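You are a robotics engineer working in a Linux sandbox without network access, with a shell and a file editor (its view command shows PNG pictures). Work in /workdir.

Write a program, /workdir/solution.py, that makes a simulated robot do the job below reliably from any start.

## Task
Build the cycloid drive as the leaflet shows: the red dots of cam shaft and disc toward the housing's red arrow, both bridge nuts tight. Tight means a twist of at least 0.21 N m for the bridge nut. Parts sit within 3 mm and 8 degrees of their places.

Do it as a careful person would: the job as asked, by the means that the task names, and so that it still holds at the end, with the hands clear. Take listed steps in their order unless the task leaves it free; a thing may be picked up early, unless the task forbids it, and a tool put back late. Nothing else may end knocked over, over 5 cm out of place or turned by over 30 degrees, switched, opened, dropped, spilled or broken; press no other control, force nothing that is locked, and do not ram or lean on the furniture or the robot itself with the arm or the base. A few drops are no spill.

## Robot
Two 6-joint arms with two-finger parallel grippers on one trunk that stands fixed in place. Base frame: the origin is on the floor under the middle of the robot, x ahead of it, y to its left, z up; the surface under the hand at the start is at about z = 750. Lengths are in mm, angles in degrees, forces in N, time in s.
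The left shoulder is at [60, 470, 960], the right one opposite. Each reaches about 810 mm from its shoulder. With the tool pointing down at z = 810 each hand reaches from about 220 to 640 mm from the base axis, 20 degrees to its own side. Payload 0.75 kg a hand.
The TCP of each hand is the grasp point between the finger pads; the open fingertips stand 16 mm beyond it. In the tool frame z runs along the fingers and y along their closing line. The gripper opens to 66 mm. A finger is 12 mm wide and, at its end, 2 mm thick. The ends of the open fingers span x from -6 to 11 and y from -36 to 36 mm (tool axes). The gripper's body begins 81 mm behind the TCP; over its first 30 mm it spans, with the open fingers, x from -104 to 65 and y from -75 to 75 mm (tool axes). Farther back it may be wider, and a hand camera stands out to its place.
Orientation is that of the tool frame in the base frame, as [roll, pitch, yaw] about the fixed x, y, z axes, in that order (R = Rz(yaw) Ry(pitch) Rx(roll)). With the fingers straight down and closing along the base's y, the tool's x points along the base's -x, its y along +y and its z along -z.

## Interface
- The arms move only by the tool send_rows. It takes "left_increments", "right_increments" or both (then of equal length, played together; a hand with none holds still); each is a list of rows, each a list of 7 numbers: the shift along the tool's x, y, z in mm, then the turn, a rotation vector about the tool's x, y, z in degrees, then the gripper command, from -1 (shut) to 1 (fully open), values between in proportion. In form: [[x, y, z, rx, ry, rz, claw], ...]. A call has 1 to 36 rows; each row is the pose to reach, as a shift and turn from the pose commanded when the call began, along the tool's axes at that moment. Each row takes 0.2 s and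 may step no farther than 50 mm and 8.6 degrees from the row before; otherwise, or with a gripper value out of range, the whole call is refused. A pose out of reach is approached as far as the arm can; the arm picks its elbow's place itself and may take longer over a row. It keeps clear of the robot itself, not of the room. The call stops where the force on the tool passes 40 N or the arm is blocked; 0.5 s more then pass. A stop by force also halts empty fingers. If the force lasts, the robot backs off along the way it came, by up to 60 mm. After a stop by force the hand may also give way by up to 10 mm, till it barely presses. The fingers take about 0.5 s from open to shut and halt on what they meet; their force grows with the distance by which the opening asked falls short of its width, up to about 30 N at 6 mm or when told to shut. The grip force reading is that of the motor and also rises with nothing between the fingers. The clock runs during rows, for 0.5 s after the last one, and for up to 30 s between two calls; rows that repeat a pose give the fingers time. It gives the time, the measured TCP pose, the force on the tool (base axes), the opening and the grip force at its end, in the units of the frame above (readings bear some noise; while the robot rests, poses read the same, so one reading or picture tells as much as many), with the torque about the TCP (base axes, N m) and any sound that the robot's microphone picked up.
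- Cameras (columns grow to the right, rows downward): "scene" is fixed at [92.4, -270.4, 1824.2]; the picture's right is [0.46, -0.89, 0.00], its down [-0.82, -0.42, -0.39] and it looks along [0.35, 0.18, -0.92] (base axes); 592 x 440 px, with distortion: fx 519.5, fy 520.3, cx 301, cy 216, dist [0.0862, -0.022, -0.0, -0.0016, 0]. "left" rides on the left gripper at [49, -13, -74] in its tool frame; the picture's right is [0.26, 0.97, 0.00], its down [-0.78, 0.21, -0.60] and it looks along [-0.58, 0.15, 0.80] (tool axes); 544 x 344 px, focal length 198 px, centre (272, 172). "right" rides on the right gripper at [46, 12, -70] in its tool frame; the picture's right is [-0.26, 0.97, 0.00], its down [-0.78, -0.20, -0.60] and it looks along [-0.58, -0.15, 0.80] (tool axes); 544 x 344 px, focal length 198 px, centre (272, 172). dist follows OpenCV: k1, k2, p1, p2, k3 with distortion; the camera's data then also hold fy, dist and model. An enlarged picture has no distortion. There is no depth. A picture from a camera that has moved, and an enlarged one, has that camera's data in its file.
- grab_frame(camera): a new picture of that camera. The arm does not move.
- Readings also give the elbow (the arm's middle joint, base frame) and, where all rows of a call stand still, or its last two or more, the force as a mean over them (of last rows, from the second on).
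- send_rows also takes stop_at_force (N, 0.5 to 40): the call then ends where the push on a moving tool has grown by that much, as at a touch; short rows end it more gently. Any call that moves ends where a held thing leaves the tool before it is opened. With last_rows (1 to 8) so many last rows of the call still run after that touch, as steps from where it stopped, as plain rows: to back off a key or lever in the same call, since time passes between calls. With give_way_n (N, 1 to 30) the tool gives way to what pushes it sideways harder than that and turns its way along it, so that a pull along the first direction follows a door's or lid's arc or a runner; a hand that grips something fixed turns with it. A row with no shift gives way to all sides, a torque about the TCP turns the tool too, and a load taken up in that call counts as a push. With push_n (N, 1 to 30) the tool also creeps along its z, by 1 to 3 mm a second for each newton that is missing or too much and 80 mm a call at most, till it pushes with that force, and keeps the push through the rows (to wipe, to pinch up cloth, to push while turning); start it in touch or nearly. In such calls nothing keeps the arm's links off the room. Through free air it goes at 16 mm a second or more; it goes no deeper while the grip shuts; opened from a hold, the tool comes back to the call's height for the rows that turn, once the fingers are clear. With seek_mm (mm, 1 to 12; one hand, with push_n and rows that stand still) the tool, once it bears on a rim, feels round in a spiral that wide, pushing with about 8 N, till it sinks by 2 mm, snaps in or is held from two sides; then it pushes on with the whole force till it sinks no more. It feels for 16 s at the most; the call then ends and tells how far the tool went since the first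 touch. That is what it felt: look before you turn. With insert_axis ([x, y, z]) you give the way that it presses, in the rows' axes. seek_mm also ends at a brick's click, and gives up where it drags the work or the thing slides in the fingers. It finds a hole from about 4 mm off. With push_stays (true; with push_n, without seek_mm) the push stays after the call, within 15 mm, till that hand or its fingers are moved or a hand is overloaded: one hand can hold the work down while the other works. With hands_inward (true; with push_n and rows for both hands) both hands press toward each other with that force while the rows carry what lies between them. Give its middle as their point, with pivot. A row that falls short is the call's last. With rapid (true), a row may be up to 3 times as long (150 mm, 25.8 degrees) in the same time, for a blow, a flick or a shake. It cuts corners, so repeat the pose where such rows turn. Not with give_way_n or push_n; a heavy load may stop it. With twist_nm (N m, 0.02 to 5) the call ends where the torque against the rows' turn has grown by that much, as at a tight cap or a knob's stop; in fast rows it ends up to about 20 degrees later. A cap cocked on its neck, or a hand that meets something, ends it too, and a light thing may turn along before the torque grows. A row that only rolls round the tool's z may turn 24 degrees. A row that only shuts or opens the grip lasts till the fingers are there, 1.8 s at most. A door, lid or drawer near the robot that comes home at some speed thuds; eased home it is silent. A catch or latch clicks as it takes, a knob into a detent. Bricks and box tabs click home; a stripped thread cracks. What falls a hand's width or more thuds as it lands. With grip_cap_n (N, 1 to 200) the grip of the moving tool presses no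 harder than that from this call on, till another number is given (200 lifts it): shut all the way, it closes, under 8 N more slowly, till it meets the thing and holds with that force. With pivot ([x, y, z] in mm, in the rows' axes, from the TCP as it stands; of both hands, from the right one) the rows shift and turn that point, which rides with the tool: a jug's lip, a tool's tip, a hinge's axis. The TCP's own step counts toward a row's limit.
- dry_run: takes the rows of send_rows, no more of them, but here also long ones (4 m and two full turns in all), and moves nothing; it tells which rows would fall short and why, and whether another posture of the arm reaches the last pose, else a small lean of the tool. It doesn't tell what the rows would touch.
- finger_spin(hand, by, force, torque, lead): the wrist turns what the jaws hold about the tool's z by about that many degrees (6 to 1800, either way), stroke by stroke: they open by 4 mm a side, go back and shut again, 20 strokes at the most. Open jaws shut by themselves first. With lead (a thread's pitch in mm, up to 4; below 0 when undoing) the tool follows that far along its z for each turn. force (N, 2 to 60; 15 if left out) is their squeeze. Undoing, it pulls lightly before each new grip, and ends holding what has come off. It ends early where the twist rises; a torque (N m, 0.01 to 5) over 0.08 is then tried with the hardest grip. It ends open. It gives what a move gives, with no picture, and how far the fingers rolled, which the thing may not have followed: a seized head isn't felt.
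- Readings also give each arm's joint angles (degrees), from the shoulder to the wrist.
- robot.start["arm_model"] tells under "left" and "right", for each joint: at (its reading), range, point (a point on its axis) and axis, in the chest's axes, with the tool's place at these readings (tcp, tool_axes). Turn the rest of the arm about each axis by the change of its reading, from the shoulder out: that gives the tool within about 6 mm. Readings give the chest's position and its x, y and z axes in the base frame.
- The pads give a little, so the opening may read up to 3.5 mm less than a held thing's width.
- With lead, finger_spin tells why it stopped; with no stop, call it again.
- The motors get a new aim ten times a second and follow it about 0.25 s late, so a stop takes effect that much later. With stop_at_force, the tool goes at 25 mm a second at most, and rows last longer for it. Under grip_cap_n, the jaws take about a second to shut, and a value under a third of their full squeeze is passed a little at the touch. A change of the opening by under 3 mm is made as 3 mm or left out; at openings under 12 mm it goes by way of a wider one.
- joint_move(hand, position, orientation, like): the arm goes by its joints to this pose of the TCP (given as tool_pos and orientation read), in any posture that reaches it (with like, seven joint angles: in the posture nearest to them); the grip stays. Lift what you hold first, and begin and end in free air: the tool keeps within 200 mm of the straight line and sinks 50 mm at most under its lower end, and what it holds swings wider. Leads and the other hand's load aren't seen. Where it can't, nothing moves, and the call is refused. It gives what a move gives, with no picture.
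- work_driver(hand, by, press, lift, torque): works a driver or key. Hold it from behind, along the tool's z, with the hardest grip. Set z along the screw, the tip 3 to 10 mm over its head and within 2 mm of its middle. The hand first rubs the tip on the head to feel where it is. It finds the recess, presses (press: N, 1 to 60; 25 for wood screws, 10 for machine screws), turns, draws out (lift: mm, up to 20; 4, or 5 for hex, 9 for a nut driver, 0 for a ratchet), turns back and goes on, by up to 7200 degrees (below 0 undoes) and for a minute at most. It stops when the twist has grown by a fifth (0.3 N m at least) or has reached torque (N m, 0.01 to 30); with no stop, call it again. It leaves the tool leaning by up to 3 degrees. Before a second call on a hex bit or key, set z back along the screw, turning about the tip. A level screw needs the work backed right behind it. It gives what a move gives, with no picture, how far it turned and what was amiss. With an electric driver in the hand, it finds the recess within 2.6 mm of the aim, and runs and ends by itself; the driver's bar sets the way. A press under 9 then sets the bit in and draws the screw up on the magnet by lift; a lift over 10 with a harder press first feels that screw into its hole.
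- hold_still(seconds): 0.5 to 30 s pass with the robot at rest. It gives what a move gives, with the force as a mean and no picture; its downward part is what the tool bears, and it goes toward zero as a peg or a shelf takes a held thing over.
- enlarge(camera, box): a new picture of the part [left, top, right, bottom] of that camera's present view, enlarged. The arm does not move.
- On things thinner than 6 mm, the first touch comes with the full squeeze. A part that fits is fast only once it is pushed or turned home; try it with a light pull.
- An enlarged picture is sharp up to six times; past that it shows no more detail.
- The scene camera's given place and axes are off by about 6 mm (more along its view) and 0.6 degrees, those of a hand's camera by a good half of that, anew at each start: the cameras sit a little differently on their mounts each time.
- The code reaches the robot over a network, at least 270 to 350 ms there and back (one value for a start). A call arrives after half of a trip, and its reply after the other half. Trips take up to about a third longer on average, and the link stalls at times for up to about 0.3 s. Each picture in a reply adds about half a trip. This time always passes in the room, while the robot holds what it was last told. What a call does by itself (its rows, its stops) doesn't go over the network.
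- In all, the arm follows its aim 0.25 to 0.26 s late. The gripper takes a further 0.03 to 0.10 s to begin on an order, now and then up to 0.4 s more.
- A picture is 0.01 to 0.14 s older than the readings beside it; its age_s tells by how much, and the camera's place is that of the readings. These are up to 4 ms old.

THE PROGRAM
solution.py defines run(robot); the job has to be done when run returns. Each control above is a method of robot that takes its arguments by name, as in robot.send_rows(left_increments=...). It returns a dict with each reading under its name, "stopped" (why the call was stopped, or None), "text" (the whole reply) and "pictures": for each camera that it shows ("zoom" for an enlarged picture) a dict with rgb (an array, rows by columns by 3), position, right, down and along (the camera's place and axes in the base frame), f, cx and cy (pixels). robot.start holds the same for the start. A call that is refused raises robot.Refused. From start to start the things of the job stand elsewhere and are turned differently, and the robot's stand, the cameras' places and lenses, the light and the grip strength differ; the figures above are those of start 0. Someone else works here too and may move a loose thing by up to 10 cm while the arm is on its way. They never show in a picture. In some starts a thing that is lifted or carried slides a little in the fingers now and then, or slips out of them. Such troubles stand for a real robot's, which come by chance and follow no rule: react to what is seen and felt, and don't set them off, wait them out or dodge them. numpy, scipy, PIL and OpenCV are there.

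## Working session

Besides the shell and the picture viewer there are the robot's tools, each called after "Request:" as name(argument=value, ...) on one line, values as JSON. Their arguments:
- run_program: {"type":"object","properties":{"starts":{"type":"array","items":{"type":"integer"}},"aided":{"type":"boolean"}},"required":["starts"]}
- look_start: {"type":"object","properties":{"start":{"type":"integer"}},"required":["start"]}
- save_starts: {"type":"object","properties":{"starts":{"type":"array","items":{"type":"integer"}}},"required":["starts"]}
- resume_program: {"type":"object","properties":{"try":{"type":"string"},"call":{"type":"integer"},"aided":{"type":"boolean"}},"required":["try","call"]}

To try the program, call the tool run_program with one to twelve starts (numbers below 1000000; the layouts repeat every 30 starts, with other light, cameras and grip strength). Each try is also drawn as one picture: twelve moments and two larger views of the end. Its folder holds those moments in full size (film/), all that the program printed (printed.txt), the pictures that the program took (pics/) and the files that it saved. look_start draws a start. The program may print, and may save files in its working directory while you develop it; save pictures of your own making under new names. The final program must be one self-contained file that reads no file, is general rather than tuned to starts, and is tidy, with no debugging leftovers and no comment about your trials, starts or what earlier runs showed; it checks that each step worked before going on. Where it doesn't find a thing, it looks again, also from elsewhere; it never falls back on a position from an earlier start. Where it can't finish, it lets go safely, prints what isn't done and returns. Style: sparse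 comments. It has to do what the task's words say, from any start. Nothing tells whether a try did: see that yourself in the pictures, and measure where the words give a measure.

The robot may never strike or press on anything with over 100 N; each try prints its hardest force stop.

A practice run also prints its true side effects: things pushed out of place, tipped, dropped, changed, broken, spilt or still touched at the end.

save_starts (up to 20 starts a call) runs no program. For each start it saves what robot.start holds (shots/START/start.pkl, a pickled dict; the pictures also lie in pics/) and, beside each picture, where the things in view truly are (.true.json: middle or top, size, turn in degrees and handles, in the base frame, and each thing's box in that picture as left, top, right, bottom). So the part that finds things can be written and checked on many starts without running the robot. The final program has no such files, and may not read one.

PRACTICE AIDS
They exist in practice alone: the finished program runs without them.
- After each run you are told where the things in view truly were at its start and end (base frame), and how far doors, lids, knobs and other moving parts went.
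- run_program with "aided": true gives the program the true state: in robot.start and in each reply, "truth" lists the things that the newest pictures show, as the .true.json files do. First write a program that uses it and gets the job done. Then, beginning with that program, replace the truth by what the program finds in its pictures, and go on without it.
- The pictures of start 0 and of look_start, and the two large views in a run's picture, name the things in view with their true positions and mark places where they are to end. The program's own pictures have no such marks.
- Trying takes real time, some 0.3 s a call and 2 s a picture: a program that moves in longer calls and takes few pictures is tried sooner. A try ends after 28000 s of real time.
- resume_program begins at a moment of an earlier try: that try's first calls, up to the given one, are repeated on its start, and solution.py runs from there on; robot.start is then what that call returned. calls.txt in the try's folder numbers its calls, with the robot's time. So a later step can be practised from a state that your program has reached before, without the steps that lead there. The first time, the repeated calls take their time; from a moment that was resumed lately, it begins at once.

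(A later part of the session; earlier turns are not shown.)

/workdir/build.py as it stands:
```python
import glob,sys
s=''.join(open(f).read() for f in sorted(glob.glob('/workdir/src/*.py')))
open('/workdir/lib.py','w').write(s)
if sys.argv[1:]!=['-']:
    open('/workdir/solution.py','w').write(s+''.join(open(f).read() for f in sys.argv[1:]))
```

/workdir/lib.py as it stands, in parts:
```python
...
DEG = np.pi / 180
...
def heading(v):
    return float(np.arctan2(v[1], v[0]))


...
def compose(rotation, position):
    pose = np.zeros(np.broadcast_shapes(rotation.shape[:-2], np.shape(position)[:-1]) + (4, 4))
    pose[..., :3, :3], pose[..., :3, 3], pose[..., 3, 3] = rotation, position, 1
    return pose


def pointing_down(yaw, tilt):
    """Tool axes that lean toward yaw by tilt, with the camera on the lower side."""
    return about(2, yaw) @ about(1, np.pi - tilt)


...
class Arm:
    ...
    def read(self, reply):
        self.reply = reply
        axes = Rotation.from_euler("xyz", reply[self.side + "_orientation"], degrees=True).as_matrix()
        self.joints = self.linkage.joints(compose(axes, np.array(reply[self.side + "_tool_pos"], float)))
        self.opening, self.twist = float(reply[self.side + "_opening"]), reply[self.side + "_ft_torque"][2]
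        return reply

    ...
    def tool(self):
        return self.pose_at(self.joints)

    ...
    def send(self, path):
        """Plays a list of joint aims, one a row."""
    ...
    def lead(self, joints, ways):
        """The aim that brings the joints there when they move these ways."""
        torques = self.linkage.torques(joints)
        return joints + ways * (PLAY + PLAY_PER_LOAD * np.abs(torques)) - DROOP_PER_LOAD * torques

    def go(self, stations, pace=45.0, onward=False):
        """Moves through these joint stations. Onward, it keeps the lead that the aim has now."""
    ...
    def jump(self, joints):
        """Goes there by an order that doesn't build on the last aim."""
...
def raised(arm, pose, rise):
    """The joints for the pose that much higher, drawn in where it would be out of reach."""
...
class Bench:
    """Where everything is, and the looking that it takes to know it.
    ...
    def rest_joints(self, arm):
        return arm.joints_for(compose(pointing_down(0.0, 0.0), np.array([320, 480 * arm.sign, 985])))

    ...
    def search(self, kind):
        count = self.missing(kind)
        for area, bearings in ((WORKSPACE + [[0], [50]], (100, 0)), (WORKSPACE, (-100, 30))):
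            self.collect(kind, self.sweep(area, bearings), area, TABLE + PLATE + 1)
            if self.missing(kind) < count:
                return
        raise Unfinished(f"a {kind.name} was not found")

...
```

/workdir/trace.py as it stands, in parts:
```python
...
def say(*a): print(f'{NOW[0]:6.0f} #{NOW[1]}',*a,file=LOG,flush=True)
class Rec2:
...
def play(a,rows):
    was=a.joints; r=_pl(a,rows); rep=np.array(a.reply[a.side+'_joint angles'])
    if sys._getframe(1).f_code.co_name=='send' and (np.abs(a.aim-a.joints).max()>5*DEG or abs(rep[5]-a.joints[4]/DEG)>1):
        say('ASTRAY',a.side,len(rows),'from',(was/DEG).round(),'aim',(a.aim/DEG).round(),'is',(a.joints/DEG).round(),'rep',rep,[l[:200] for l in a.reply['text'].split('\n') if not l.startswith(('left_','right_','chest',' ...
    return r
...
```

```bash
cd /workdir && grep -v steer runs/028_start6/trace.txt | cut -c8-200 | head -75
```

```text
#3 over     [-56.42  67.39  14.82  -0.09  76.39  -0.28] aim-j [ 0.11 -0.82 -0.23  0.09 -0.15  0.15] [420.6 -73.6 930.6] F [-9. 13. -2.] [-0.2, -0.11, 0.04]
#4 22       [-56.23  70.26  16.6    0.01  71.94  -0.03] aim-j [ 0.16 -0.61  0.21  0.12 -0.38  0.16] [426.6 -78.1 891.7] F [ 2. -2.  3.] [0.14, 0.15, 0.01]
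#5 16       [-56.16  71.46  16.84   0.16  70.69   0.07] aim-j [ 0.09 -1.17 -0.04  0.08 -0.46  0.05] [428.6 -78.9 877.8] F [ 5. -8.  2.] [0.13, 0.2, 0.01]
#6 12       [-56.16  71.48  17.38  -0.07  69.84  -0.31] aim-j [ 0.09 -1.19 -0.57 -0.2  -0.18  0.12] [428.6 -80.2 875.2] F [  6. -10.   0.] [0.2, 0.05, 0.0]
#7 11.3     [-56.12  71.4   17.75  -0.35  69.36   0.2 ] aim-j [ 0.05 -1.1  -0.94  0.05  0.05  0.22] [428.5 -80.9 874.4] F [-4.  6. -1.] [-0.22, -0.06, 0.02]
#8 10.6     [-56.09  71.37  17.14   0.1   69.69  -0.03] aim-j [ 0.02 -1.08 -0.34 -0.01 -0.36  0.06] [430.5 -80.6 878.2] F [ 1. -1. -0.] [0.05, 0.1, 0.01]
#9 10       [-56.09  71.56  17.55  -0.51  69.69   0.37] aim-j [ 0.02 -1.27 -0.75 -0.08  0.18  0.05] [428.  -80.4 873.3] F [  7. -11.   0.] [0.21, 0.06, -0.03]
#10 9.5      [-56.13  71.34  18.09  -0.34  68.86  -0.09] aim-j [ 0.06 -1.05 -1.29  0.19  0.35 -0.02] [428.8 -81.4 873.4] F [-3.  4. -2.] [-0.16, -0.06, -0.02]
#11 over     [-56.22  66.25  16.38  -0.03  75.27   0.08] aim-j [-0.09 -1.62 -1.79  0.16  0.97  0.05] [422.7 -72.4 934.8] F [  8. -11.  -1.] [-0.2, -0.09, -0.02]
#12 22       [-56.06  69.81  18.23   0.06  71.36  -0.17] aim-j [-0.01 -0.16 -1.42  0.07  0.2   0.04] [426.9 -74.9 887. ] F [-10.  14.  -1.] [0.11, -0.05, -0.02]
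#13 16       [-56.03  71.39  16.28  -0.56  70.23   0.26] aim-j [-0.04 -1.43  0.53 -0.04 -0.61  0.17] [429.8 -82.1 882.9] F [ 5. -7.  1.] [0.2, 0.03, 0.01]
#14  hold    [-56.03  71.29  16.58  -0.56  70.03   0.26] aim-j [-0.04 -1.33  0.22 -0.05 -0.41  0.18] [429.7 -82.  882.4] F [ 4. -6.  2.] [0.2, 0.08, 0.01]
#15  hold    [-56.04  71.01  17.23  -0.56  69.67   0.25] aim-j [-0.03 -1.05 -0.42 -0.05 -0.05  0.18] [429.4 -81.7 881.9] F [ 4. -5.  2.] [0.2, 0.04, -0.02]
#16 12       [-56.03  71.38  17.72  -0.56  69.9    0.26] aim-j [-0.04 -1.42 -0.92  0.28  0.36 -0.19] [427.9 -79.3 874.1] F [  9. -12.   1.] [0.14, 0.17, -0.02]
#17  hold    [-56.02  71.32  17.82  -0.56  69.85   0.27] aim-j [-0.05 -1.37 -1.02  0.28  0.41 -0.19] [427.9 -79.2 874.1] F [  8. -11.   1.] [0.17, 0.14, 0.0]
#18  hold    [-56.02  71.27  17.92  -0.56  69.8    0.27] aim-j [-0.05 -1.32 -1.12  0.28  0.46 -0.2 ] [427.9 -79.1 874.1] F [  6. -10.   0.] [0.15, 0.14, -0.01]
#19 11.3     [-56.    71.4   15.86  -0.57  70.34   0.28] aim-j [-0.07 -1.44  0.95  0.29 -1.06 -0.3 ] [430.5 -82.7 885.4] F [-9. 15. -2.] [-0.04, -0.04, 0.03]
#20  hold    [-56.    71.5   15.67  -0.57  70.43   0.28] aim-j [-0.07 -1.54  1.13  0.29 -1.15 -0.3 ] [430.6 -82.8 885.4] F [-10.  12.  -1.] [-0.08, -0.01, -0.03]
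#21  hold    [-55.99  71.64  15.38  -0.57  70.59   0.29] aim-j [-0.08 -1.68  1.43  0.29 -1.3  -0.31] [430.8 -82.9 885.5] F [-8. 12. -0.] [-0.04, -0.02, 0.02]
#22 10.6     [-56.04  71.6   16.18  -0.57  70.91  -0.22] aim-j [-0.03 -1.3   0.62 -0.04 -0.61  0.1 ] [428.4 -80.4 880.2] F [-8. 12. -1.] [-0.23, -0.11, 0.0]
#23  hold    [-56.04  71.6   16.18  -0.57  70.91  -0.22] aim-j [-0.03 -1.3   0.62 -0.04 -0.61  0.1 ] [428.4 -80.4 880.2] F [-8. 11.  0.] [-0.18, -0.07, -0.01]
#24  hold    [-56.05  71.66  16.1   -0.57  70.94  -0.23] aim-j [-0.02 -1.35  0.71 -0.04 -0.64  0.11] [428.4 -80.5 880.1] F [-6. 10. -1.] [-0.17, -0.06, 0.0]
#25 10       [-56.03  71.61  17.62  -0.52  69.77   0.15] aim-j [-0.04 -1.27 -0.81  0.27 -0.03  0.36] [428.2 -79.6 872.2] F [-1.  1. -2.] [-0.06, 0.06, -0.01]
#26  hold    [-56.02  71.65  17.51  -0.52  69.84   0.16] aim-j [-0.05 -1.31 -0.7   0.28 -0.1   0.35] [428.3 -79.6 872.4] F [-1.  1. -1.] [-0.07, 0.06, -0.02]
#27  hold    [-56.03  71.5   17.77  -0.52  69.63   0.15] aim-j [-0.04 -1.16 -0.96  0.27  0.11  0.35] [428.3 -79.7 872.7] F [ 0.  1. -0.] [-0.01, 0.05, 0.01]
#28 9.5      [-56.01  71.82  15.9   -0.52  70.19   0.63] aim-j [-0.06 -1.48  0.91  0.27 -0.88 -0.11] [430.5 -82.5 880.5] F [ 2. -2.  1.] [0.12, 0.15, 0.01]
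#29  hold    [-56.02  71.88  16.97  -0.4   69.36   0.59] aim-j [-0.05 -1.54 -0.16  0.16 -0.05 -0.06] [430.3 -81.8 873.9] F [  6. -10.   1.] [0.14, 0.17, -0.03]
#30  hold    [-56.02  71.79  17.16  -0.4   69.25   0.58] aim-j [-0.05 -1.45 -0.36  0.16  0.06 -0.06] [430.2 -81.7 873.8] F [ 6. -8.  0.] [0.12, 0.16, 0.01]
#31 over     [-56.07  66.41  15.97   0.09  75.42   0.01] aim-j [-0.24 -1.79 -1.38  0.04  0.82 -0.14] [424.8 -71.6 935.4] F [  8. -11.  -1.] [-0.21, -0.02, -0.04]
#32 22       [-56.17  69.93  18.31  -0.04  71.16  -0.15] aim-j [-0.14 -0.28 -1.5  -0.09  0.4   0.02] [425.7 -76.  885.4] F [-8. 13. -0.] [0.09, -0.01, -0.03]
#33 16       [-56.14  70.85  17.76  -0.25  69.78   0.42] aim-j [-0.17 -1.05 -0.96  0.11 -0.03 -0.12] [428.2 -80.3 880. ] F [ 3. -4. -0.] [0.22, 0.07, 0.0]
#34 12       [-56.18  70.81  17.5    0.14  69.59  -0.13] aim-j [-0.13 -1.01 -0.69  0.08 -0.09 -0.21] [429.7 -81.1 882.5] F [-8. 11. -2.] [-0.21, -0.08, 0.0]
#35 11.3     [-56.19  70.94  16.51  -0.32  70.76   0.12] aim-j [-0.12 -1.04  0.3   0.12 -0.75 -0.06] [427.9 -81.2 886. ] F [-9. 15. -1.] [-0.12, -0.17, -0.02]
#36 10.6     [-56.21  71.05  17.78  -0.04  69.17   0.1 ] aim-j [-0.1  -0.65 -0.98  0.41  0.2  -0.42] [429.1 -81.7 878.4] F [-0.  2.  1.] [0.13, 0.16, 0.0]
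#37 10       [-56.22  71.01  18.14   0.23  69.35  -0.38] aim-j [-0.09 -0.61 -1.33  0.23  0.6  -0.06] [428.8 -79.9 876.3] F [-6.  9. -1.] [-0.21, -0.05, -0.04]
#38 9.5      [-56.23  71.46  16.58   0.12  70.16  -0.06] aim-j [-0.08 -1.06  0.22 -0.06 -0.81  0.24] [429.3 -81.5 880.2] F [-5.  6.  0.] [0.11, 0.02, 0.0]
#39 over     [-55.2   54.27  38.48  -0.13  73.15   0.14] aim-j [ 0.07 -2.33 -0.02  0.    0.1  -0.01] [400.1 -20.1 929. ] F [ 11. -16.   0.] [0.12, 0.03, 0.03]
#40 22       [-55.26  55.59  43.46  -0.04  67.15   0.15] aim-j [-0.1  -0.7   0.23  0.17 -0.6  -0.28] [399.6 -19.9 890.2] F [ 2. -2.  2.] [0.15, 0.21, 0.05]
#41 16       [-55.29  55.9   43.43  -0.03  66.76   0.12] aim-j [-0.08 -0.59  0.26  0.25 -0.51 -0.43] [400.  -20.9 887.4] F [ 0. -1.  4.] [0.18, 0.18, 0.0]
#42 12       [-55.3   56.13  43.93   0.3   66.04  -0.41] aim-j [-0.07 -0.31 -0.24  0.08  0.16 -0.08] [400.8 -20.4 882.6] F [ 1. -1.  3.] [0.12, 0.17, 0.07]
#43 11.3     [-55.3   56.5   43.96   0.33  66.64  -0.13] aim-j [-0.06 -0.57 -0.27 -0.35  0.03  0.23] [399.3 -18.2 878.1] F [-1. -0.  1.] [0.0, -0.05, -0.01]
#44 10.6     [-55.36  56.52  44.17  -0.12  65.51   0.09] aim-j [-0.01 -0.58 -0.48 -0.05  0.19  0.04] [399.3 -21.7 877.6] F [ 0. -0.  0.] [-0.01, 0.03, -0.03]
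#45 10       [-55.35  56.63  43.98   0.36  66.49  -0.3 ] aim-j [-0.01 -0.69 -0.29  0.2  -0.22 -0.11] [399.1 -18.6 876.8] F [-5.  7.  0.] [-0.18, -0.06, -0.02]
#46 9.5      [-55.35  56.67  44.11   0.05  65.62   0.22] aim-j [-0.01 -0.73 -0.42  0.22 -0.26 -0.24] [399.6 -21.1 876.3] F [-3.  5.  1.] [0.19, 0.06, 0.03]
#47 over     [-55.12  54.67  37.7   -0.23  73.33   0.14] aim-j [ 0.   -2.73 -0.21  0.1  -0.08 -0.27] [401.6 -21.5 929.4] F [ 1. -0. -4.] [-0.15, -0.17, 0.01]
#48 22       [-55.22  55.52  43.64  -0.13  66.65   0.13] aim-j [-0.14 -0.63  0.06  0.26 -0.09 -0.26] [400.3 -20.7 890.3] F [ 2. -2.  4.] [0.15, 0.2, 0.02]
#49 16       [-55.29  55.8   44.05   0.11  67.05  -0.03] aim-j [-0.08 -0.51 -0.36  0.09 -0.12 -0.2 ] [398.4 -17.8 884.5] F [-1.  3.  2.] [0.09, 0.03, -0.01]
#50  hold    [-55.29  55.79  44.16   0.11  66.95  -0.03] aim-j [-0.08 -0.49 -0.47  0.09 -0.03 -0.19] [398.3 -17.7 884.1] F [-1.  2.  1.] [0.08, -0.02, 0.0]
#51  hold    [-55.28  55.78  44.25   0.1   66.87  -0.02] aim-j [-0.08 -0.49 -0.55  0.09  0.05 -0.2 ] [398.3 -17.6 883.7] F [-0.  3.  2.] [0.03, 0.01, 0.03]
#52 12       [-55.3   55.97  44.19   0.22  65.84  -0.09] aim-j [-0.06 -0.44 -0.5  -0.02 -0.26 -0.16] [400.4 -20.4 882.9] F [-4.  6.  2.] [0.13, 0.18, -0.03]
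#53  hold    [-55.31  56.04  44.1    0.22  65.86  -0.1 ] aim-j [-0.06 -0.51 -0.41 -0.02 -0.28 -0.16] [400.5 -20.6 882.7] F [-4.  6.  1.] [0.09, 0.18, 0.0]
#54  hold    [-55.31  56.07  44.07   0.22  65.86  -0.1 ] aim-j [-0.05 -0.53 -0.38 -0.02 -0.28 -0.15] [400.5 -20.7 882.6] F [-3.  5.  1.] [0.13, 0.15, 0.02]
#55 11.3     [-55.3   56.2   44.05   0.11  66.25  -0.05] aim-j [-0.06 -0.56 -0.36  0.08 -0.17 -0.22] [399.5 -19.7 881. ] F [-6. 10. -0.] [-0.1, -0.2, 0.0]
#56  hold    [-55.32  56.25  43.98   0.11  66.27  -0.06] aim-j [-0.05 -0.61 -0.28  0.08 -0.19 -0.2 ] [399.5 -19.9 880.9] F [-5.  8.  0.] [-0.14, -0.19, 0.01]
#57  hold    [-55.31  56.29  43.91   0.11  66.3   -0.06] aim-j [-0.05 -0.65 -0.22  0.08 -0.22 -0.21] [399.6 -20.  880.9] F [-5.  7. -0.] [-0.15, -0.15, -0.01]
#58 10.6     [-55.33  56.31  44.04   0.12  65.66  -0.08] aim-j [-0.04 -0.62 -0.34  0.17 -0.06 -0.24] [400.4 -21.4 880.5] F [-0.  0.  2.] [0.15, 0.01, -0.01]
#59  hold    [-55.32  56.38  43.93   0.12  65.78  -0.07] aim-j [-0.04 -0.7  -0.24  0.17 -0.19 -0.25] [400.4 -21.3 880.2] F [ 0. -1.  1.] [0.15, 0.04, 0.02]
#60  hold    [-55.31  56.35  44.05   0.11  65.7   -0.06] aim-j [-0.05 -0.67 -0.35  0.17 -0.11 -0.26] [400.4 -21.1 879.9] F [-0.  1.  1.] [0.15, 0.02, -0.03]
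#61 10       [-55.33  56.33  44.14   0.31  65.93  -0.06] aim-j [-0.04 -0.65 -0.45  0.06  0.28 -0.31] [400.1 -19.9 879.4] F [-2.  2.  0.] [-0.17, -0.08, 0.04]
#62  hold    [-55.32  56.32  44.21   0.31  65.86  -0.05] aim-j [-0.04 -0.64 -0.52  0.06  0.34 -0.31] [400.1 -19.8 879.1] F [-1.  0.  0.] [-0.09, 0.03, 0.02]
#63  hold    [-55.33  56.3   44.3    0.31  65.8   -0.05] aim-j [-0.04 -0.61 -0.61  0.06  0.4  -0.31] [400.  -19.7 878.9] F [0. 0. 1.] [-0.03, 0.01, 0.01]
#64 9.5      [-55.32  56.45  44.06  -0.03  65.89  -0.3 ] aim-j [-0.05 -0.77 -0.36  0.07 -0.15 -0.14] [399.5 -20.7 878.7] F [-2.  2.  1.] [0.21, 0.05, 0.0]
#65  hold    [-55.32  56.46  44.08  -0.03  65.86  -0.3 ] aim-j [-0.05 -0.78 -0.39  0.07 -0.12 -0.14] [399.5 -20.7 878.5] F [-2.  1.  1.] [0.22, 0.03, -0.03]
#66  hold    [-55.29  56.5   44.02  -0.12  65.88  -0.33] aim-j [-0.08 -0.82 -0.33  0.17 -0.14 -0.11] [399.6 -20.8 878.4] F [-1.  2.  1.] [0.13, 0.0, 0.01]
#67 over     [-55.23  54.25  38.38   0.04  72.98   0.25] aim-j [ 0.11 -2.31 -0.89  0.09  0.27 -0.12] [400.8 -20.8 930. ] F [-0.  0. -5.] [-0.12, -0.19, -0.01]
#68 22       [-55.2   55.71  43.14  -0.11  67.25   0.04] aim-j [ 0.08 -0.82  0.55 -0.02 -0.7  -0.17] [400.4 -20.4 890.8] F [ 0. -2.  4.] [0.23, 0.06, 0.0]
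#69 16       [-55.21  55.74  44.4   -0.11  66.06   0.04] aim-j [ 0.08 -0.39 -0.71 -0.03  0.42  0.12] [399.6 -19.3 883.9] F [ 2. -3.  3.] [0.26, 0.09, -0.01]
#70 12       [-55.2   55.79  44.36  -0.11  66.05   0.04] aim-j [ 0.08 -0.23 -0.67 -0.04  0.08  0.14] [399.7 -19.4 883.6] F [-2.  1.  3.] [0.2, 0.04, -0.01]
#71 11.3     [-55.22  56.01  44.49  -0.11  65.5    0.03] aim-j [ 0.09 -0.21 -0.79 -0.05  0.3   0.17] [400.2 -20.3 881. ] F [-1.  1.  3.] [0.08, 0.11, 0.01]
#72 10.6     [-55.13  56.25  44.33  -0.24  65.82   0.17] aim-j [ 0.   -0.41 -0.64  0.1   0.38  0.05] [400.2 -19.4 879.2] F [-6.  7.  1.] [-0.15, -0.16, -0.03]
#73 10       [-55.16  56.5   44.16  -0.23  65.94   0.13] aim-j [ 0.04 -0.66 -0.47 -0.02 -0.24  0.11] [399.9 -19.6 877.5] F [-7. 10. -0.] [-0.09, -0.01, 0.02]
#74 9.5      [-55.16  56.53  44.08  -0.23  65.99   0.13] aim-j [ 0.04 -0.7  -0.39 -0.04 -0.47  0.1 ] [400.  -19.7 877.6] F [-9. 10. -1.] [-0.04, 0.02, 0.02]
#75 over     [-38.08  29.41  79.22  -0.    71.27   0.22] aim-j [-0.25 -1.82  0.21  0.13  0.05 -0.35] [402.5 201.7 930.1] F [ 8. -5. -2.] [-0.14, -0.13, 0.01]
#76 22       [-38.45  31.99  83.11   0.    64.6   -0.15] aim-j [-0.12 -0.29 -0.03  0.13  0.07  0.02] [400.7 199.4 891.7] F [2. 1. 3.] [0.07, 0.19, 0.01]
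#77 16       [-38.48  32.83  83.21   0.    64.46   0.42] aim-j [-0.1  -0.38 -0.13  0.13  0.16 -0.14] [399.7 200.  884.9] F [-2.  1.  2.] [0.03, 0.02, 0.04]
```

```bash
cd /workdir && cat > t9.py <<'E'
def run(robot):
    R=Rec2(robot); b=Bench(R); a=b.arms[0]
    for arm in b.arms: arm.jump(b.rest_joints(arm))
    def show(tag):
        say(f'{tag:10s}',np.array(a.reply['left_joint angles'])[[0,1,3,4,5,6]],'aim',(a.aim/DEG).round(2),a.tool[:3,3].round(1),'F',np.array(a.reply['left_ft_force']).round(0),a.reply['left_ft_torque'])
    for p,tilt in (((429,-81,870),21),((400,-20,870),14)):
        p=np.array(p,float); tool=compose(pointing_down(heading(p-a.linkage.shoulder),tilt*DEG),p)
        a.go([raised(a,tool,60)],30); show('over')
        a.go([raised(a,tool,22)],12); show('22')
        for k in range(4): a.send([a.aim]*2); show('still')
        for j in (4,3):
          for d in (.3,.3,-.3,-.3,.6,-.6,.6,-.6):
            aim=a.aim.copy(); aim[j]+=d*DEG; a.send([aim]*2); show(f'j{j} {d}')
E
python3 build.py trace.py t9.py
```

```text
(no output)
```

Request:
run_program(starts=[6], aided=true)

```text
start 6: the program ran to its end; ended at 66 s after 46 calls; force stops 0; side effects: none; picture: runs/029_start6/film.png
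truly, at the start (base frame, mm): drive housing middle [476.0, -89.0, 786.0], turned -101.0 degrees; ring pin middle [601.0, 300.0, 771.0], turned -31.0 degrees; ring pin middle [506.0, 320.0, 763.0], turned -14.0 degrees; ring pin middle [414.0, 151.0, 771.0], turned -132.0 degrees; ring pin middle [478.0, 139.0, 771.0], turned -21.0 degrees; ring pin middle [386.0, 177.0, 771.0], turned -99.0 degrees; ring pin middle [407.0, 209.0, 771.0], turned 176.0 degrees; ring pin middle [602.0, 237.0, 771.0], turned 102.0 degrees; ring pin middle [376.0, 323.0, 763.0], turned -173.0 degrees; ring pin middle [566.0, 290.0, 771.0], turned -128.0 degrees; cam shaft middle [606.0, 111.0, 786.0], turned -171.0 degrees; bronze bush middle [421.0, 58.0, 764.0], turned 117.0 degrees; lobed disc middle [385.0, -296.0, 767.0], turned -177.0 degrees; output flange middle [439.0, -404.0, 779.0], turned 157.0 degrees; bridge plate middle [580.0, -403.0, 770.0], turned -89.0 degrees; bridge nut middle [386.0, 277.0, 765.0], turned 153.0 degrees
truly, at the end (base frame, mm): drive housing middle [476.0, -89.0, 786.0], turned -101.0 degrees; ring pin middle [601.0, 300.0, 771.0], turned -31.0 degrees; ring pin middle [506.0, 320.0, 763.0], turned -14.0 degrees; ring pin middle [414.0, 151.0, 771.0], turned -132.0 degrees; ring pin middle [478.0, 139.0, 771.0], turned -21.0 degrees; ring pin middle [386.0, 177.0, 771.0], turned -99.0 degrees; ring pin middle [407.0, 209.0, 771.0], turned 176.0 degrees; ring pin middle [602.0, 237.0, 771.0], turned 102.0 degrees; ring pin middle [376.0, 323.0, 763.0], turned -173.0 degrees; ring pin middle [566.0, 290.0, 771.0], turned -128.0 degrees; cam shaft middle [606.0, 111.0, 786.0], turned -171.0 degrees; bronze bush middle [421.0, 58.0, 764.0],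 turned 117.0 degrees; lobed disc middle [385.0, -296.0, 767.0], turned -177.0 degrees; output flange middle [439.0, -404.0, 779.0], turned 157.0 degrees; bridge plate middle [580.0, -403.0, 770.0], turned -89.0 degrees; bridge nut middle [386.0, 277.0, 765.0], turned 153.0 degrees
```

```bash
cd /workdir && cat runs/029_start6/trace.txt | cut -c8-200 | sed 's/  */ /g'
```

```text
#3 over [56.4 56.5 25.4 0.1 77. 0. ] aim [-56.31 66.57 14.59 -0.13 76.24 -0.13] [420.6 -73. 930.1] F [-9. 13. -2.] [-0.2, -0.11, 0.02]
#4 22 [56.2 59.4 27.3 0. 72.5 0.1] aim [-56.07 69.65 16.81 0.13 71.56 -0.13] [426.5 -77.3 890.6] F [-3. 4. 2.] [0.15, 0.22, -0.01]
#5 still [56.2 59.4 27.3 0. 72.5 0.1] aim [-56.07 69.65 16.81 0.13 71.56 -0.13] [426.5 -77.3 890.3] F [-3. 5. 1.] [0.13, 0.21, -0.01]
#6 still [56.2 59.4 27.3 0. 72.5 0.1] aim [-56.07 69.65 16.81 0.13 71.56 -0.13] [426.6 -77.2 890.1] F [-2. 3. 1.] [0.08, 0.16, -0.04]
#7 still [56.2 59.4 27.3 0. 72.5 0.1] aim [-56.07 69.65 16.81 0.13 71.56 -0.13] [426.6 -77.4 889.8] F [-3. 4. 2.] [0.09, 0.13, -0.01]
#8 still [56.2 59.5 27.3 0. 72.5 0.1] aim [-56.07 69.65 16.81 0.13 71.56 -0.13] [426.7 -77.4 889.5] F [-3. 4. 1.] [0.12, 0.12, 0.0]
#9 j4 0.3 [56.2 59.5 28.5 0. 71.8 0.1] aim [-56.07 69.65 16.81 0.13 71.86 -0.13] [425.8 -75.8 881.6] F [-1. 3. -1.] [-0.18, -0.06, -0.02]
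#10 j4 0.3 [56.2 59.6 27.4 0. 72.9 0.1] aim [-56.07 69.65 16.81 0.13 72.16 -0.13] [425.5 -75.5 886.6] F [ 2. -2. 1.] [0.11, 0.09, 0.02]
#11 j4 -0.3 [56.1 59.6 27.4 0. 72.8 0.1] aim [-56.07 69.65 16.81 0.13 71.86 -0.13] [426.4 -75.3 886.4] F [-2. 2. 2.] [0.2, 0.09, 0.03]
#12 j4 -0.3 [56.1 59.7 27.8 -0.2 72.1 0.1] aim [-56.07 69.65 16.81 0.13 71.56 -0.13] [427.9 -76.1 884.3] F [ 5. -8. 2.] [0.18, 0.07, -0.02]
#13 j4 0.6 [56.1 59.7 28.8 -0.2 71.7 0.1] aim [-56.07 69.65 16.81 0.13 72.16 -0.13] [426.8 -74.4 877.9] F [ 7. -10. 0.] [-0.11, -0.1, -0.02]
#14 j4 -0.6 [56.1 59.7 27.8 0. 72.3 0.1] aim [-56.07 69.65 16.81 0.13 71.56 -0.13] [426.9 -75.6 884.4] F [-3. 4. 1.] [0.07, -0.02, 0.01]
#15 j4 0.6 [56.1 59.7 27.8 0. 72.5 0.1] aim [-56.07 69.65 16.81 0.13 72.16 -0.13] [426.5 -75.1 883.7] F [ 2. -2. 1.] [0.03, 0.03, 0.04]
#16 j4 -0.6 [56.1 60.1 26.6 0. 73. 0.1] aim [-56.07 69.65 16.81 0.13 71.56 -0.13] [427.2 -76. 885.9] F [-2. 4. 2.] [0.17, 0.05, 0.0]
#17 j3 0.3 [56.1 60.2 28.4 -0.2 71.7 0.1] aim [-56.07 69.65 16.81 0.43 71.56 -0.13] [427.5 -74.9 875.2] F [ 9. -12. 0.] [0.15, 0.17, 0.02]
#18 j3 0.3 [56.1 60.2 28.6 -0.3 71.6 0.1] aim [-56.07 69.65 16.81 0.73 71.56 -0.13] [427.2 -74.4 873.7] F [ 9. -15. 1.] [0.19, 0.17, 0.01]
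#19 j3 -0.3 [56.1 60.2 28.7 -0.3 71.5 0.1] aim [-56.07 69.65 16.81 0.43 71.56 -0.13] [427.3 -74.5 873.8] F [ 9. -14. 1.] [0.16, 0.17, -0.04]
#20 j3 -0.3 [56.1 60.1 28.6 -0.3 71.6 0.1] aim [-56.07 69.65 16.81 0.13 71.56 -0.13] [427.4 -74.2 874.9] F [-4. 7. -3.] [-0.23, -0.09, 0.02]
#21 j3 0.6 [56.1 60. 27.4 -0.6 72.4 0.1] aim [-56.07 69.65 16.81 0.73 71.56 -0.13] [428.8 -74.8 882.2] F [-2. 2. -1.] [-0.07, 0.03, 0.0]
#22 j3 -0.6 [56.1 60.1 28.8 -0.5 71.5 0.1] aim [-56.07 69.65 16.81 0.13 71.56 -0.13] [427.8 -73.9 873.9] F [-2. 4. -2.] [-0.13, -0.2, 0.0]
#23 j3 0.6 [56.1 60.1 27.8 -0.6 72.2 0.1] aim [-56.07 69.65 16.81 0.73 71.56 -0.13] [428.8 -74.4 879.9] F [ 7. -11. 1.] [0.13, 0.19, -0.01]
#24 j3 -0.6 [56.1 60.1 28.4 -0.5 71.6 0.1] aim [-56.07 69.65 16.81 0.13 71.56 -0.13] [428.7 -74.5 876.6] F [ 9. -12. 2.] [0.22, 0.08, -0.01]
#25 over [55.2 42.7 50.4 0.1 73.1 -0.2] aim [-55.12 51.94 38.46 -0.13 73.25 0.13] [399.5 -18.1 928.8] F [ 2. -4. -3.] [-0.13, -0.15, 0.0]
#26 22 [55.2 43.8 55.5 0. 66.5 -0.2] aim [-55.36 54.89 43.69 0.13 66.55 -0.13] [400. -19.3 892.2] F [ 1. -1. 3.] [0.13, 0.18, 0.03]
#27 still [55.2 43.8 55.5 0. 66.5 -0.2] aim [-55.36 54.89 43.69 0.13 66.55 -0.13] [399.9 -19.2 891.7] F [ 1. -1. 3.] [0.11, 0.19, 0.02]
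#28 still [55.2 43.8 55.6 0. 66.4 -0.2] aim [-55.36 54.89 43.69 0.13 66.55 -0.13] [400. -18.9 891.1] F [2. 0. 3.] [0.14, 0.14, -0.01]
#29 still [55.2 43.8 55.6 0. 66.4 -0.2] aim [-55.36 54.89 43.69 0.13 66.55 -0.13] [399.9 -18.8 890.6] F [ 1. -0. 3.] [0.1, 0.14, 0.0]
#30 still [55.2 43.9 55.6 0. 66.4 -0.2] aim [-55.36 54.89 43.69 0.13 66.55 -0.13] [399.6 -18.8 890.4] F [ 0. -1. 2.] [0.11, 0.13, 0.0]
#31 j4 0.3 [55.2 44.1 55.6 0.1 66.7 -0.2] aim [-55.36 54.89 43.69 0.13 66.85 -0.13] [398.7 -17.8 887.7] F [-6. 8. -0.] [-0.13, -0.18, 0.0]
#32 j4 0.3 [55.3 44.1 55.6 -0.1 67. -0.1] aim [-55.36 54.89 43.69 0.13 67.15 -0.13] [398.2 -17.1 887.5] F [-5. 6. 0.] [-0.2, -0.07, 0.01]
#33 j4 -0.3 [55.3 44.3 55.5 -0.1 67.2 -0.1] aim [-55.36 54.89 43.69 0.13 66.85 -0.13] [397.7 -16.9 886.4] F [-7. 9. 0.] [-0.09, 0.03, 0.0]
#34 j4 -0.3 [55.3 44.3 55.4 -0.1 67.1 -0.1] aim [-55.36 54.89 43.69 0.13 66.55 -0.13] [398. -17.3 886.5] F [-3. 5. 2.] [0.22, 0.07, 0.0]
#35 j4 0.6 [55.3 44.3 55.4 -0.1 66.9 -0.1] aim [-55.36 54.89 43.69 0.13 67.15 -0.13] [398.6 -18.1 886.7] F [-2. 4. 0.] [-0.26, -0.08, 0.0]
#36 j4 -0.6 [55.3 44.3 55.4 -0.1 66.6 -0.1] aim [-55.36 54.89 43.69 0.13 66.55 -0.13] [399.2 -18.6 886.7] F [-1. 2. 1.] [0.15, 0.08, 0.01]
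#37 j4 0.6 [55.3 44.3 55.4 0. 67.3 -0.1] aim [-55.36 54.89 43.69 0.13 67.15 -0.13] [397.5 -17.2 886.2] F [-5. 6. -0.] [-0.15, -0.2, 0.0]
#38 j4 -0.6 [55.3 44.3 55.4 0. 67.3 -0.1] aim [-55.36 54.89 43.69 0.13 66.55 -0.13] [397.5 -17.3 886.2] F [-5. 6. 1.] [0.24, 0.08, 0.0]
#39 j3 0.3 [55.3 44.4 55.4 -0.3 66.9 0. ] aim [-55.36 54.89 43.69 0.43 66.55 -0.13] [399.1 -17.8 886.5] F [-3. 4. 1.] [0.11, 0.13, 0.0]
#40 j3 0.3 [55.3 44.4 55.4 -0.3 66.8 0. ] aim [-55.36 54.89 43.69 0.73 66.55 -0.13] [399.2 -17.9 886.4] F [ 0. -1. 2.] [0.16, 0.17, 0.01]
#41 j3 -0.3 [55.3 44.4 55.4 -0.3 66.7 0. ] aim [-55.36 54.89 43.69 0.43 66.55 -0.13] [399.3 -18.1 886.3] F [ 2. -3. 1.] [0.12, 0.19, 0.0]
#42 j3 -0.3 [55.4 44.4 55.4 -0.4 66.7 0.1] aim [-55.36 54.89 43.69 0.13 66.55 -0.13] [399. -18.4 886. ] F [-2. 4. 0.] [0.0, 0.12, 0.03]
#43 j3 0.6 [55.4 44.4 55.4 -0.4 66.7 0.1] aim [-55.36 54.89 43.69 0.73 66.55 -0.13] [399. -18.4 885.9] F [-1. 2. 1.] [0.1, 0.06, -0.01]
#44 j3 -0.6 [55.4 44.4 55.4 -0.4 66.7 0.1] aim [-55.36 54.89 43.69 0.13 66.55 -0.13] [398.5 -18.8 885.8] F [-3. 5. 0.] [-0.13, 0.03, 0.0]
#45 j3 0.6 [55.4 44.4 55.4 -0.4 66.7 0.1] aim [-55.36 54.89 43.69 0.73 66.55 -0.13] [398.5 -18.8 885.8] F [-4. 7. -0.] [-0.12, -0.01, 0.04]
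#46 j3 -0.6 [55.4 44.4 55.3 -0.4 66.7 0.1] aim [-55.36 54.89 43.69 0.13 66.55 -0.13] [398.6 -18.8 885.8] F [-2. 1. 0.] [-0.04, 0.08, 0.02]
```

```bash
cd /workdir && cat > t9.py <<'E'
def run(robot):
    R=Rec2(robot); b=Bench(R); a=b.arms[0]
    for arm in b.arms: arm.jump(b.rest_joints(arm))
    rows=[]
    def show(tag):
        F=np.array(a.reply['left_ft_force']); J=a.reply['left_joint angles']
        rows.append((J[1],J[3],J[5],round(F[:2]@[.56,-.83]),round(a.tool[2,3],1)))
    def flush(tag):
        say(tag); [say('   ',' '.join(f'{r[k]:6}' for r in rows)) for k in range(5)]; rows.clear()
    p=np.array((429,-81,870.)); tool=compose(pointing_down(heading(p-a.linkage.shoulder),21*DEG),p)
    def reset():
        a.jump(raised(a,tool,60)); a.go([raised(a,tool,22)],12); show('')
    for tag,row,n in (('roll 5',[0,0,0,0,0,5],2),('side 2',[0,2,0,0,0,0],2),('tiny',[0,.01,0,0,0,0],2),('side 2 long',[0,2,0,0,0,0],10)):
        reset()
        for k in range(10): a.play(np.array([row]*n,float)*(-1)**k); show('')
        flush(tag)
    reset()
    for k in range(10):
        aim=a.aim.copy(); aim[4]+=0.6*DEG*(-1)**k
        pose=a.linkage.pose(aim); angles=Rotation.from_matrix(pose[:3,:3]).as_euler('xyz',degrees=True)
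        a.read(R.joint_move(hand='left',position=pose[:3,3].tolist(),orientation=angles.tolist(),like=list(a.reply['left_joint angles']))); a.aim=aim; show('')
    flush('joint_move'); say(a.reply['text'][-300:])
E
python3 build.py trace.py t9.py
```

```text
(no output)
```

Request:
run_program(starts=[6], aided=true)

```text
start 6: the program ran to its end; ended at 98 s after 62 calls; force stops 0; side effects: none; picture: runs/030_start6/film.png
truly, at the start (base frame, mm): drive housing middle [476.0, -89.0, 786.0], turned -101.0 degrees; ring pin middle [601.0, 300.0, 771.0], turned -31.0 degrees; ring pin middle [506.0, 320.0, 763.0], turned -14.0 degrees; ring pin middle [414.0, 151.0, 771.0], turned -132.0 degrees; ring pin middle [478.0, 139.0, 771.0], turned -21.0 degrees; ring pin middle [386.0, 177.0, 771.0], turned -99.0 degrees; ring pin middle [407.0, 209.0, 771.0], turned 176.0 degrees; ring pin middle [602.0, 237.0, 771.0], turned 102.0 degrees; ring pin middle [376.0, 323.0, 763.0], turned -173.0 degrees; ring pin middle [566.0, 290.0, 771.0], turned -128.0 degrees; cam shaft middle [606.0, 111.0, 786.0], turned -171.0 degrees; bronze bush middle [421.0, 58.0, 764.0], turned 117.0 degrees; lobed disc middle [385.0, -296.0, 767.0], turned -177.0 degrees; output flange middle [439.0, -404.0, 779.0], turned 157.0 degrees; bridge plate middle [580.0, -403.0, 770.0], turned -89.0 degrees; bridge nut middle [386.0, 277.0, 765.0], turned 153.0 degrees
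truly, at the end (base frame, mm): drive housing middle [476.0, -89.0, 786.0], turned -101.0 degrees; ring pin middle [601.0, 300.0, 771.0], turned -31.0 degrees; ring pin middle [506.0, 320.0, 763.0], turned -14.0 degrees; ring pin middle [414.0, 151.0, 771.0], turned -132.0 degrees; ring pin middle [478.0, 139.0, 771.0], turned -21.0 degrees; ring pin middle [386.0, 177.0, 771.0], turned -99.0 degrees; ring pin middle [407.0, 209.0, 771.0], turned 176.0 degrees; ring pin middle [602.0, 237.0, 771.0], turned 102.0 degrees; ring pin middle [376.0, 323.0, 763.0], turned -173.0 degrees; ring pin middle [566.0, 290.0, 771.0], turned -128.0 degrees; cam shaft middle [606.0, 111.0, 786.0], turned -171.0 degrees; bronze bush middle [421.0, 58.0, 764.0], turned 117.0 degrees; lobed disc middle [385.0, -296.0, 767.0], turned -177.0 degrees; output flange middle [439.0, -404.0, 779.0], turned 157.0 degrees; bridge plate middle [580.0, -403.0, 770.0], turned -89.0 degrees; bridge nut middle [386.0, 277.0, 765.0], turned 153.0 degrees
```

```bash
cd /workdir && cat runs/030_start6/trace.txt | cut -c1-200
```

```text
    22 #14 roll 5
    22 #14       58.9   59.5   59.6   59.5   59.6   59.5   59.5   59.5   59.5   59.5   59.5
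    22 #14       28.7   27.9   28.8   28.6   29.3   29.1   28.7   29.0   28.4   28.4   28.0
    22 #14       71.9   72.0   71.5   71.8   71.1   71.4   71.7   71.4   71.8   71.9   72.1
    22 #14         -8      5      3    -13     16      7     12      2     -4      9      0
    22 #14      887.4  885.4  880.1  881.3  876.6  878.7  881.1  879.3  882.8  882.8  884.8
    37 #26 side 2
    37 #26       59.2   59.2   59.3   59.4   59.4   59.3   59.3   59.4   59.4   59.4   59.4
    37 #26       28.0   28.1   28.1   28.5   28.5   28.6   28.6   28.8   28.8   28.7   28.8
    37 #26       71.8   71.8   71.8   71.6   71.6   71.6   71.5   71.5   71.5   71.5   71.5
    37 #26          5     -6     -9      9      8     -1     -6      4     -8      0     -9
    37 #26      889.0  888.3  886.9  884.3  884.1  883.9  883.8  882.3  882.3  882.3  882.4
    53 #38 tiny
    53 #38       59.3   59.3   59.3   59.3   59.3   59.3   59.3   59.3   59.3   59.3   59.3
    53 #38       28.4   28.4   28.7   28.7   28.8   28.8   28.8   28.9   28.9   28.9   28.9
    53 #38       71.6   71.6   71.5   71.4   71.4   71.4   71.4   71.4   71.4   71.4   71.4
    53 #38          8      7     10     10      8      7      6      6      6      5      4
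    53 #38      885.7  885.4  883.7  883.4  883.2  883.0  882.8  882.7  882.6  882.5  882.3
    84 #50 side 2 long
    84 #50       59.8   59.9   59.9   60.0   60.0   60.0   60.0   60.0   59.9   59.9   59.9
    84 #50       26.9   27.0   27.2   27.6   27.7   28.1   28.2   28.3   28.3   27.9   27.9
    84 #50       72.7   72.5   72.4   72.2   72.2   72.0   71.9   71.9   71.9   72.2   72.2
    84 #50         -7      4     -5      8     11      4      5     11      9      8    -12
    84 #50      888.2  886.1  884.3  882.2  881.2  879.3  878.4  878.3  878.3  881.1  881.6
    98 #62 joint_move
    98 #62       59.1   59.5   59.5   59.6   59.5   59.6   59.6   59.6   59.6   59.5   59.6
    98 #62       28.3   27.7   27.6   28.1   27.8   28.6   28.5   28.1   28.6   28.5   28.8
    98 #62       71.8   72.9   72.2   72.2   72.3   72.1   72.0   72.3   72.1   72.4   71.6
    98 #62          6    -18      4      0    -16     12     -3      8    -12    -12      5
    98 #62      887.9  886.2  887.0  883.8  886.1  880.0  881.0  883.4  880.2  881.1  879.3
    98 #62 rce: [-0.2, 0.5, -0.1]
right_ft_torque: [0.02, 0.0, -0.01]
right_opening: 66.1
right_grasp_force: 0.0
right_joint angles: [-2.1, -16.9, 0.0, 122.1, -0.1, 74.4, -2.2]
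right_elbow: [30.0, -469.1, 1264.0]
chest position: [-0.1, 0.0, 960.0]
chest axes: [[1.0, 0.0, 0.0], [0.0, 1.0, 0.0], [0.0, 0.0, 1.0]]
```

```bash
cd /workdir && cat > st1.py <<'E'
import re,glob,sys,numpy as np
from collections import defaultdict
R=defaultdict(list); G=defaultdict(list)
for f in sorted(sum((glob.glob(f'runs/{p}_*/trace.txt') for p in sys.argv[1:]),[])):
    for l in open(f):
        m=re.search(r'  grip (left|right) (.*?) \[(.*?)\] lean (\d+) tilt (\d+) (\[(.*?)\]|None)',l)
        if m:
            side,kind,tilt=m.group(1),m.group(2),int(m.group(5)); p=np.array(m.group(3).split(),float)
            if m.group(7): G[int(np.hypot(p[0]-60,p[1]-(470 if side=='left' else -470))//100)].append(np.array(m.group(7).split(),float)[:3])
        m=re.search(r'best_stop (left|right) seat \[(.*?)\]',l)
        if m: p=np.array(m.group(2).split(),float); r=np.hypot(p[0]-60,p[1]-(470 if m.group(1)=='left' else -470))-200*np.sin(np.radians(tilt))
        m=re.search(r'  enter (True|False)',l)
        if m: R[kind,int(r//25*25)].append(m.group(1)=='True')
for k in sorted(R): print(k,len(R[k]),'fail',len(R[k])-sum(R[k]))
for k in sorted(G): print(k,len(G[k]),np.mean(G[k],0).round(1),np.std(G[k],0).round(1),np.abs(G[k]).max(0))
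E
python3 st1.py 024
```

```text
('bridge nut', 425) 1 fail 1
('bridge nut', 500) 3 fail 2
('bridge nut', 550) 1 fail 0
('bridge nut', 575) 1 fail 0
('bridge plate', 475) 1 fail 0
('bridge plate', 550) 1 fail 0
('bush', 525) 2 fail 0
('bush', 550) 4 fail 0
('cam shaft', 350) 1 fail 0
('cam shaft', 475) 1 fail 0
('cam shaft', 550) 2 fail 0
('lobed disc', 475) 1 fail 0
('lobed disc', 550) 5 fail 3
('output flange', 475) 1 fail 0
('output flange', 550) 1 fail 0
('ring pin', 350) 1 fail 0
('ring pin', 400) 1 fail 0
('ring pin', 425) 1 fail 0
('ring pin', 475) 2 fail 1
('ring pin', 500) 7 fail 0
('ring pin', 525) 13 fail 3
('ring pin', 550) 21 fail 4
('ring pin', 575) 42 fail 11
2 8 [-0.5 -0.1 -0.2] [0.7 0.4 1. ] [1.81 0.56 2.1 ]
3 30 [ 0.1 -0.1 -0.3] [0.8 0.8 0.7] [1.45 2.26 1.78]
4 42 [-0.3  0.2 -0.2] [0.7 0.6 1. ] [2.6  1.73 2.88]
5 21 [0.2 0.2 0.7] [0.8 1.  1.6] [2.91 3.85 4.38]
6 17 [-0.3 -0.3  1. ] [0.9 1.  2.2] [1.52 1.86 4.62]
7 2 [-0.   0.4  1.8] [0.5 0.  0.7] [0.47 0.45 2.53]
```

```bash
cd /workdir && cat > t9.py <<'E'
def run(robot):
    R=Rec2(robot); b=Bench(R); a=b.arms[0]
    for arm in b.arms: arm.jump(b.rest_joints(arm))
    rows=[]
    def show(tag):
        F=np.array(a.reply['left_ft_force']); T=np.array(a.reply['left_ft_torque']); J=a.reply['left_joint angles']
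        rows.append((round(F[:2]@[.56,-.83]),round(T[:2]@[.56,-.83],2),round(T[:2]@[.83,.56],2),*(a.tool[:3,3]-p).round(1)))
    def flush(tag):
        say(tag,np.diff(rows,axis=0).std(0)); [say('   ',' '.join(f'{r[k]:6}' for r in rows)) for k in (0,2,5)]; rows.clear()
    p=np.array((400,-20,870.)); tool=compose(pointing_down(heading(p-a.linkage.shoulder),14*DEG),p)
    def reset():
        a.jump(raised(a,tool,60)); a.go([raised(a,tool,22)],12); a.send([a.aim-a.lead(a.joints,a.ways)+a.lead(a.joints,0)]*2); show('')
    for tag,roll,n in (('roll .05',.05,1),('roll .2',.2,1),('roll 1',1,1),('roll 1 slow',1,10),('roll 8',8,1)):
        reset()
        for k in range(14): a.play(np.outer(np.r_[1:n+1,n]/n,[0,0,0,0,0,roll*(-1)**k])); show('')
        flush(tag)
E
python3 build.py trace.py t9.py
```

```text
(no output)
```

Request:
run_program(starts=[6], aided=true)

```text
start 6: the program ran to its end; ended at 139 s after 87 calls; force stops 0; side effects: none; picture: runs/031_start6/film.png
truly, at the start (base frame, mm): drive housing middle [476.0, -89.0, 786.0], turned -101.0 degrees; ring pin middle [601.0, 300.0, 771.0], turned -31.0 degrees; ring pin middle [506.0, 320.0, 763.0], turned -14.0 degrees; ring pin middle [414.0, 151.0, 771.0], turned -132.0 degrees; ring pin middle [478.0, 139.0, 771.0], turned -21.0 degrees; ring pin middle [386.0, 177.0, 771.0], turned -99.0 degrees; ring pin middle [407.0, 209.0, 771.0], turned 176.0 degrees; ring pin middle [602.0, 237.0, 771.0], turned 102.0 degrees; ring pin middle [376.0, 323.0, 763.0], turned -173.0 degrees; ring pin middle [566.0, 290.0, 771.0], turned -128.0 degrees; cam shaft middle [606.0, 111.0, 786.0], turned -171.0 degrees; bronze bush middle [421.0, 58.0, 764.0], turned 117.0 degrees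; lobed disc middle [385.0, -296.0, 767.0], turned -177.0 degrees; output flange middle [439.0, -404.0, 779.0], turned 157.0 degrees; bridge plate middle [580.0, -403.0, 770.0], turned -89.0 degrees; bridge nut middle [386.0, 277.0, 765.0], turned 153.0 degrees
truly, at the end (base frame, mm): drive housing middle [476.0, -89.0, 786.0], turned -101.0 degrees; ring pin middle [601.0, 300.0, 771.0], turned -31.0 degrees; ring pin middle [506.0, 320.0, 763.0], turned -14.0 degrees; ring pin middle [414.0, 151.0, 771.0], turned -132.0 degrees; ring pin middle [478.0, 139.0, 771.0], turned -21.0 degrees; ring pin middle [386.0, 177.0, 771.0], turned -99.0 degrees; ring pin middle [407.0, 209.0, 771.0], turned 176.0 degrees; ring pin middle [602.0, 237.0, 771.0], turned 102.0 degrees; ring pin middle [376.0, 323.0, 763.0], turned -173.0 degrees; ring pin middle [566.0, 290.0, 771.0], turned -128.0 degrees; cam shaft middle [606.0, 111.0, 786.0], turned -171.0 degrees; bronze bush middle [421.0, 58.0, 764.0], turned 117.0 degrees; lobed disc middle [385.0, -296.0, 767.0], turned -177.0 degrees; output flange middle [439.0, -404.0, 779.0], turned 157.0 degrees; bridge plate middle [580.0, -403.0, 770.0], turned -89.0 degrees; bridge nut middle [386.0, 277.0, 765.0], turned 153.0 degrees
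```

```bash
cd /workdir && cat runs/031_start6/trace.txt | cut -c1-200
```

```text
    27 #19 roll .05 [2.02 0.03 0.04 0.06 0.12 0.15]
    27 #19         -9     -7     -8     -5     -5     -4     -2     -2     -2     -2     -2     -8     -7     -6     -5
    27 #19      -0.23   -0.2  -0.22  -0.13  -0.15  -0.15  -0.07  -0.05  -0.05  -0.04  -0.05  -0.14   -0.1  -0.11  -0.11
    27 #19       22.6   22.9   23.4   23.7   23.9   24.2   24.4   24.5   24.6   24.7   24.5   24.6   24.8   24.9   25.0
    49 #36 roll .2 [2.15 0.02 0.06 0.06 0.08 0.1 ]
    49 #36          4      3      5      3      3      3     -2     -2     -3     -2     -2     -2     -2      0      5
    49 #36       0.21    0.2   0.19   0.17   0.17   0.18   0.01   0.04   0.06   0.08   0.03   0.02   0.03   0.13   0.16
    49 #36       22.8   22.9   23.0   23.1   23.2   23.3   23.1   23.3   23.4   23.6   23.8   23.9   24.0   24.1   24.1
    71 #53 roll 1 [8.46 0.1  0.3  0.27 0.39 0.58]
    71 #53          3      7     12      3     13      7     -5     10      3     -7     -4      2     -7      1      7
    71 #53      -0.02  -0.02   0.23  -0.22   0.21   0.23  -0.24   0.23   0.02   -0.2  -0.19   0.16   -0.1   0.24   0.15
    71 #53       21.5   21.6   21.2   20.9   19.0   19.4   19.6   20.1   20.1   20.1   20.4   20.6   20.9   21.2   21.3
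   118 #70 roll 1 slow [8.52 0.09 0.24 0.33 0.32 0.41]
   118 #70          0     -7     -3      5     -1      5      6      0     -2      5    -10      0     -3     10     -5
   118 #70      -0.13  -0.21  -0.13   0.04  -0.01   0.22   0.04  -0.16   -0.2   0.17  -0.19   0.21   0.06   0.23  -0.15
   118 #70       20.8   21.4   22.7   23.1   23.6   23.7   23.5   23.4   23.6   24.3   24.9   25.2   25.4   25.0   25.1
   139 #87 roll 8 [5.36 0.11 0.15 0.24 0.37 0.42]
   139 #87         -6     -2      3     -5     -8      4      5      0      2     -2      3      3     12      9      9
   139 #87      -0.18  -0.17   0.03   -0.2  -0.18   0.22   0.13   0.03   0.09   0.12   0.23   0.19   0.27   0.14   0.06
   139 #87       20.8   21.2   21.4   21.5   21.9   22.1   22.2   22.4   22.5   22.6   22.9   23.0   21.7   21.6   21.2
```

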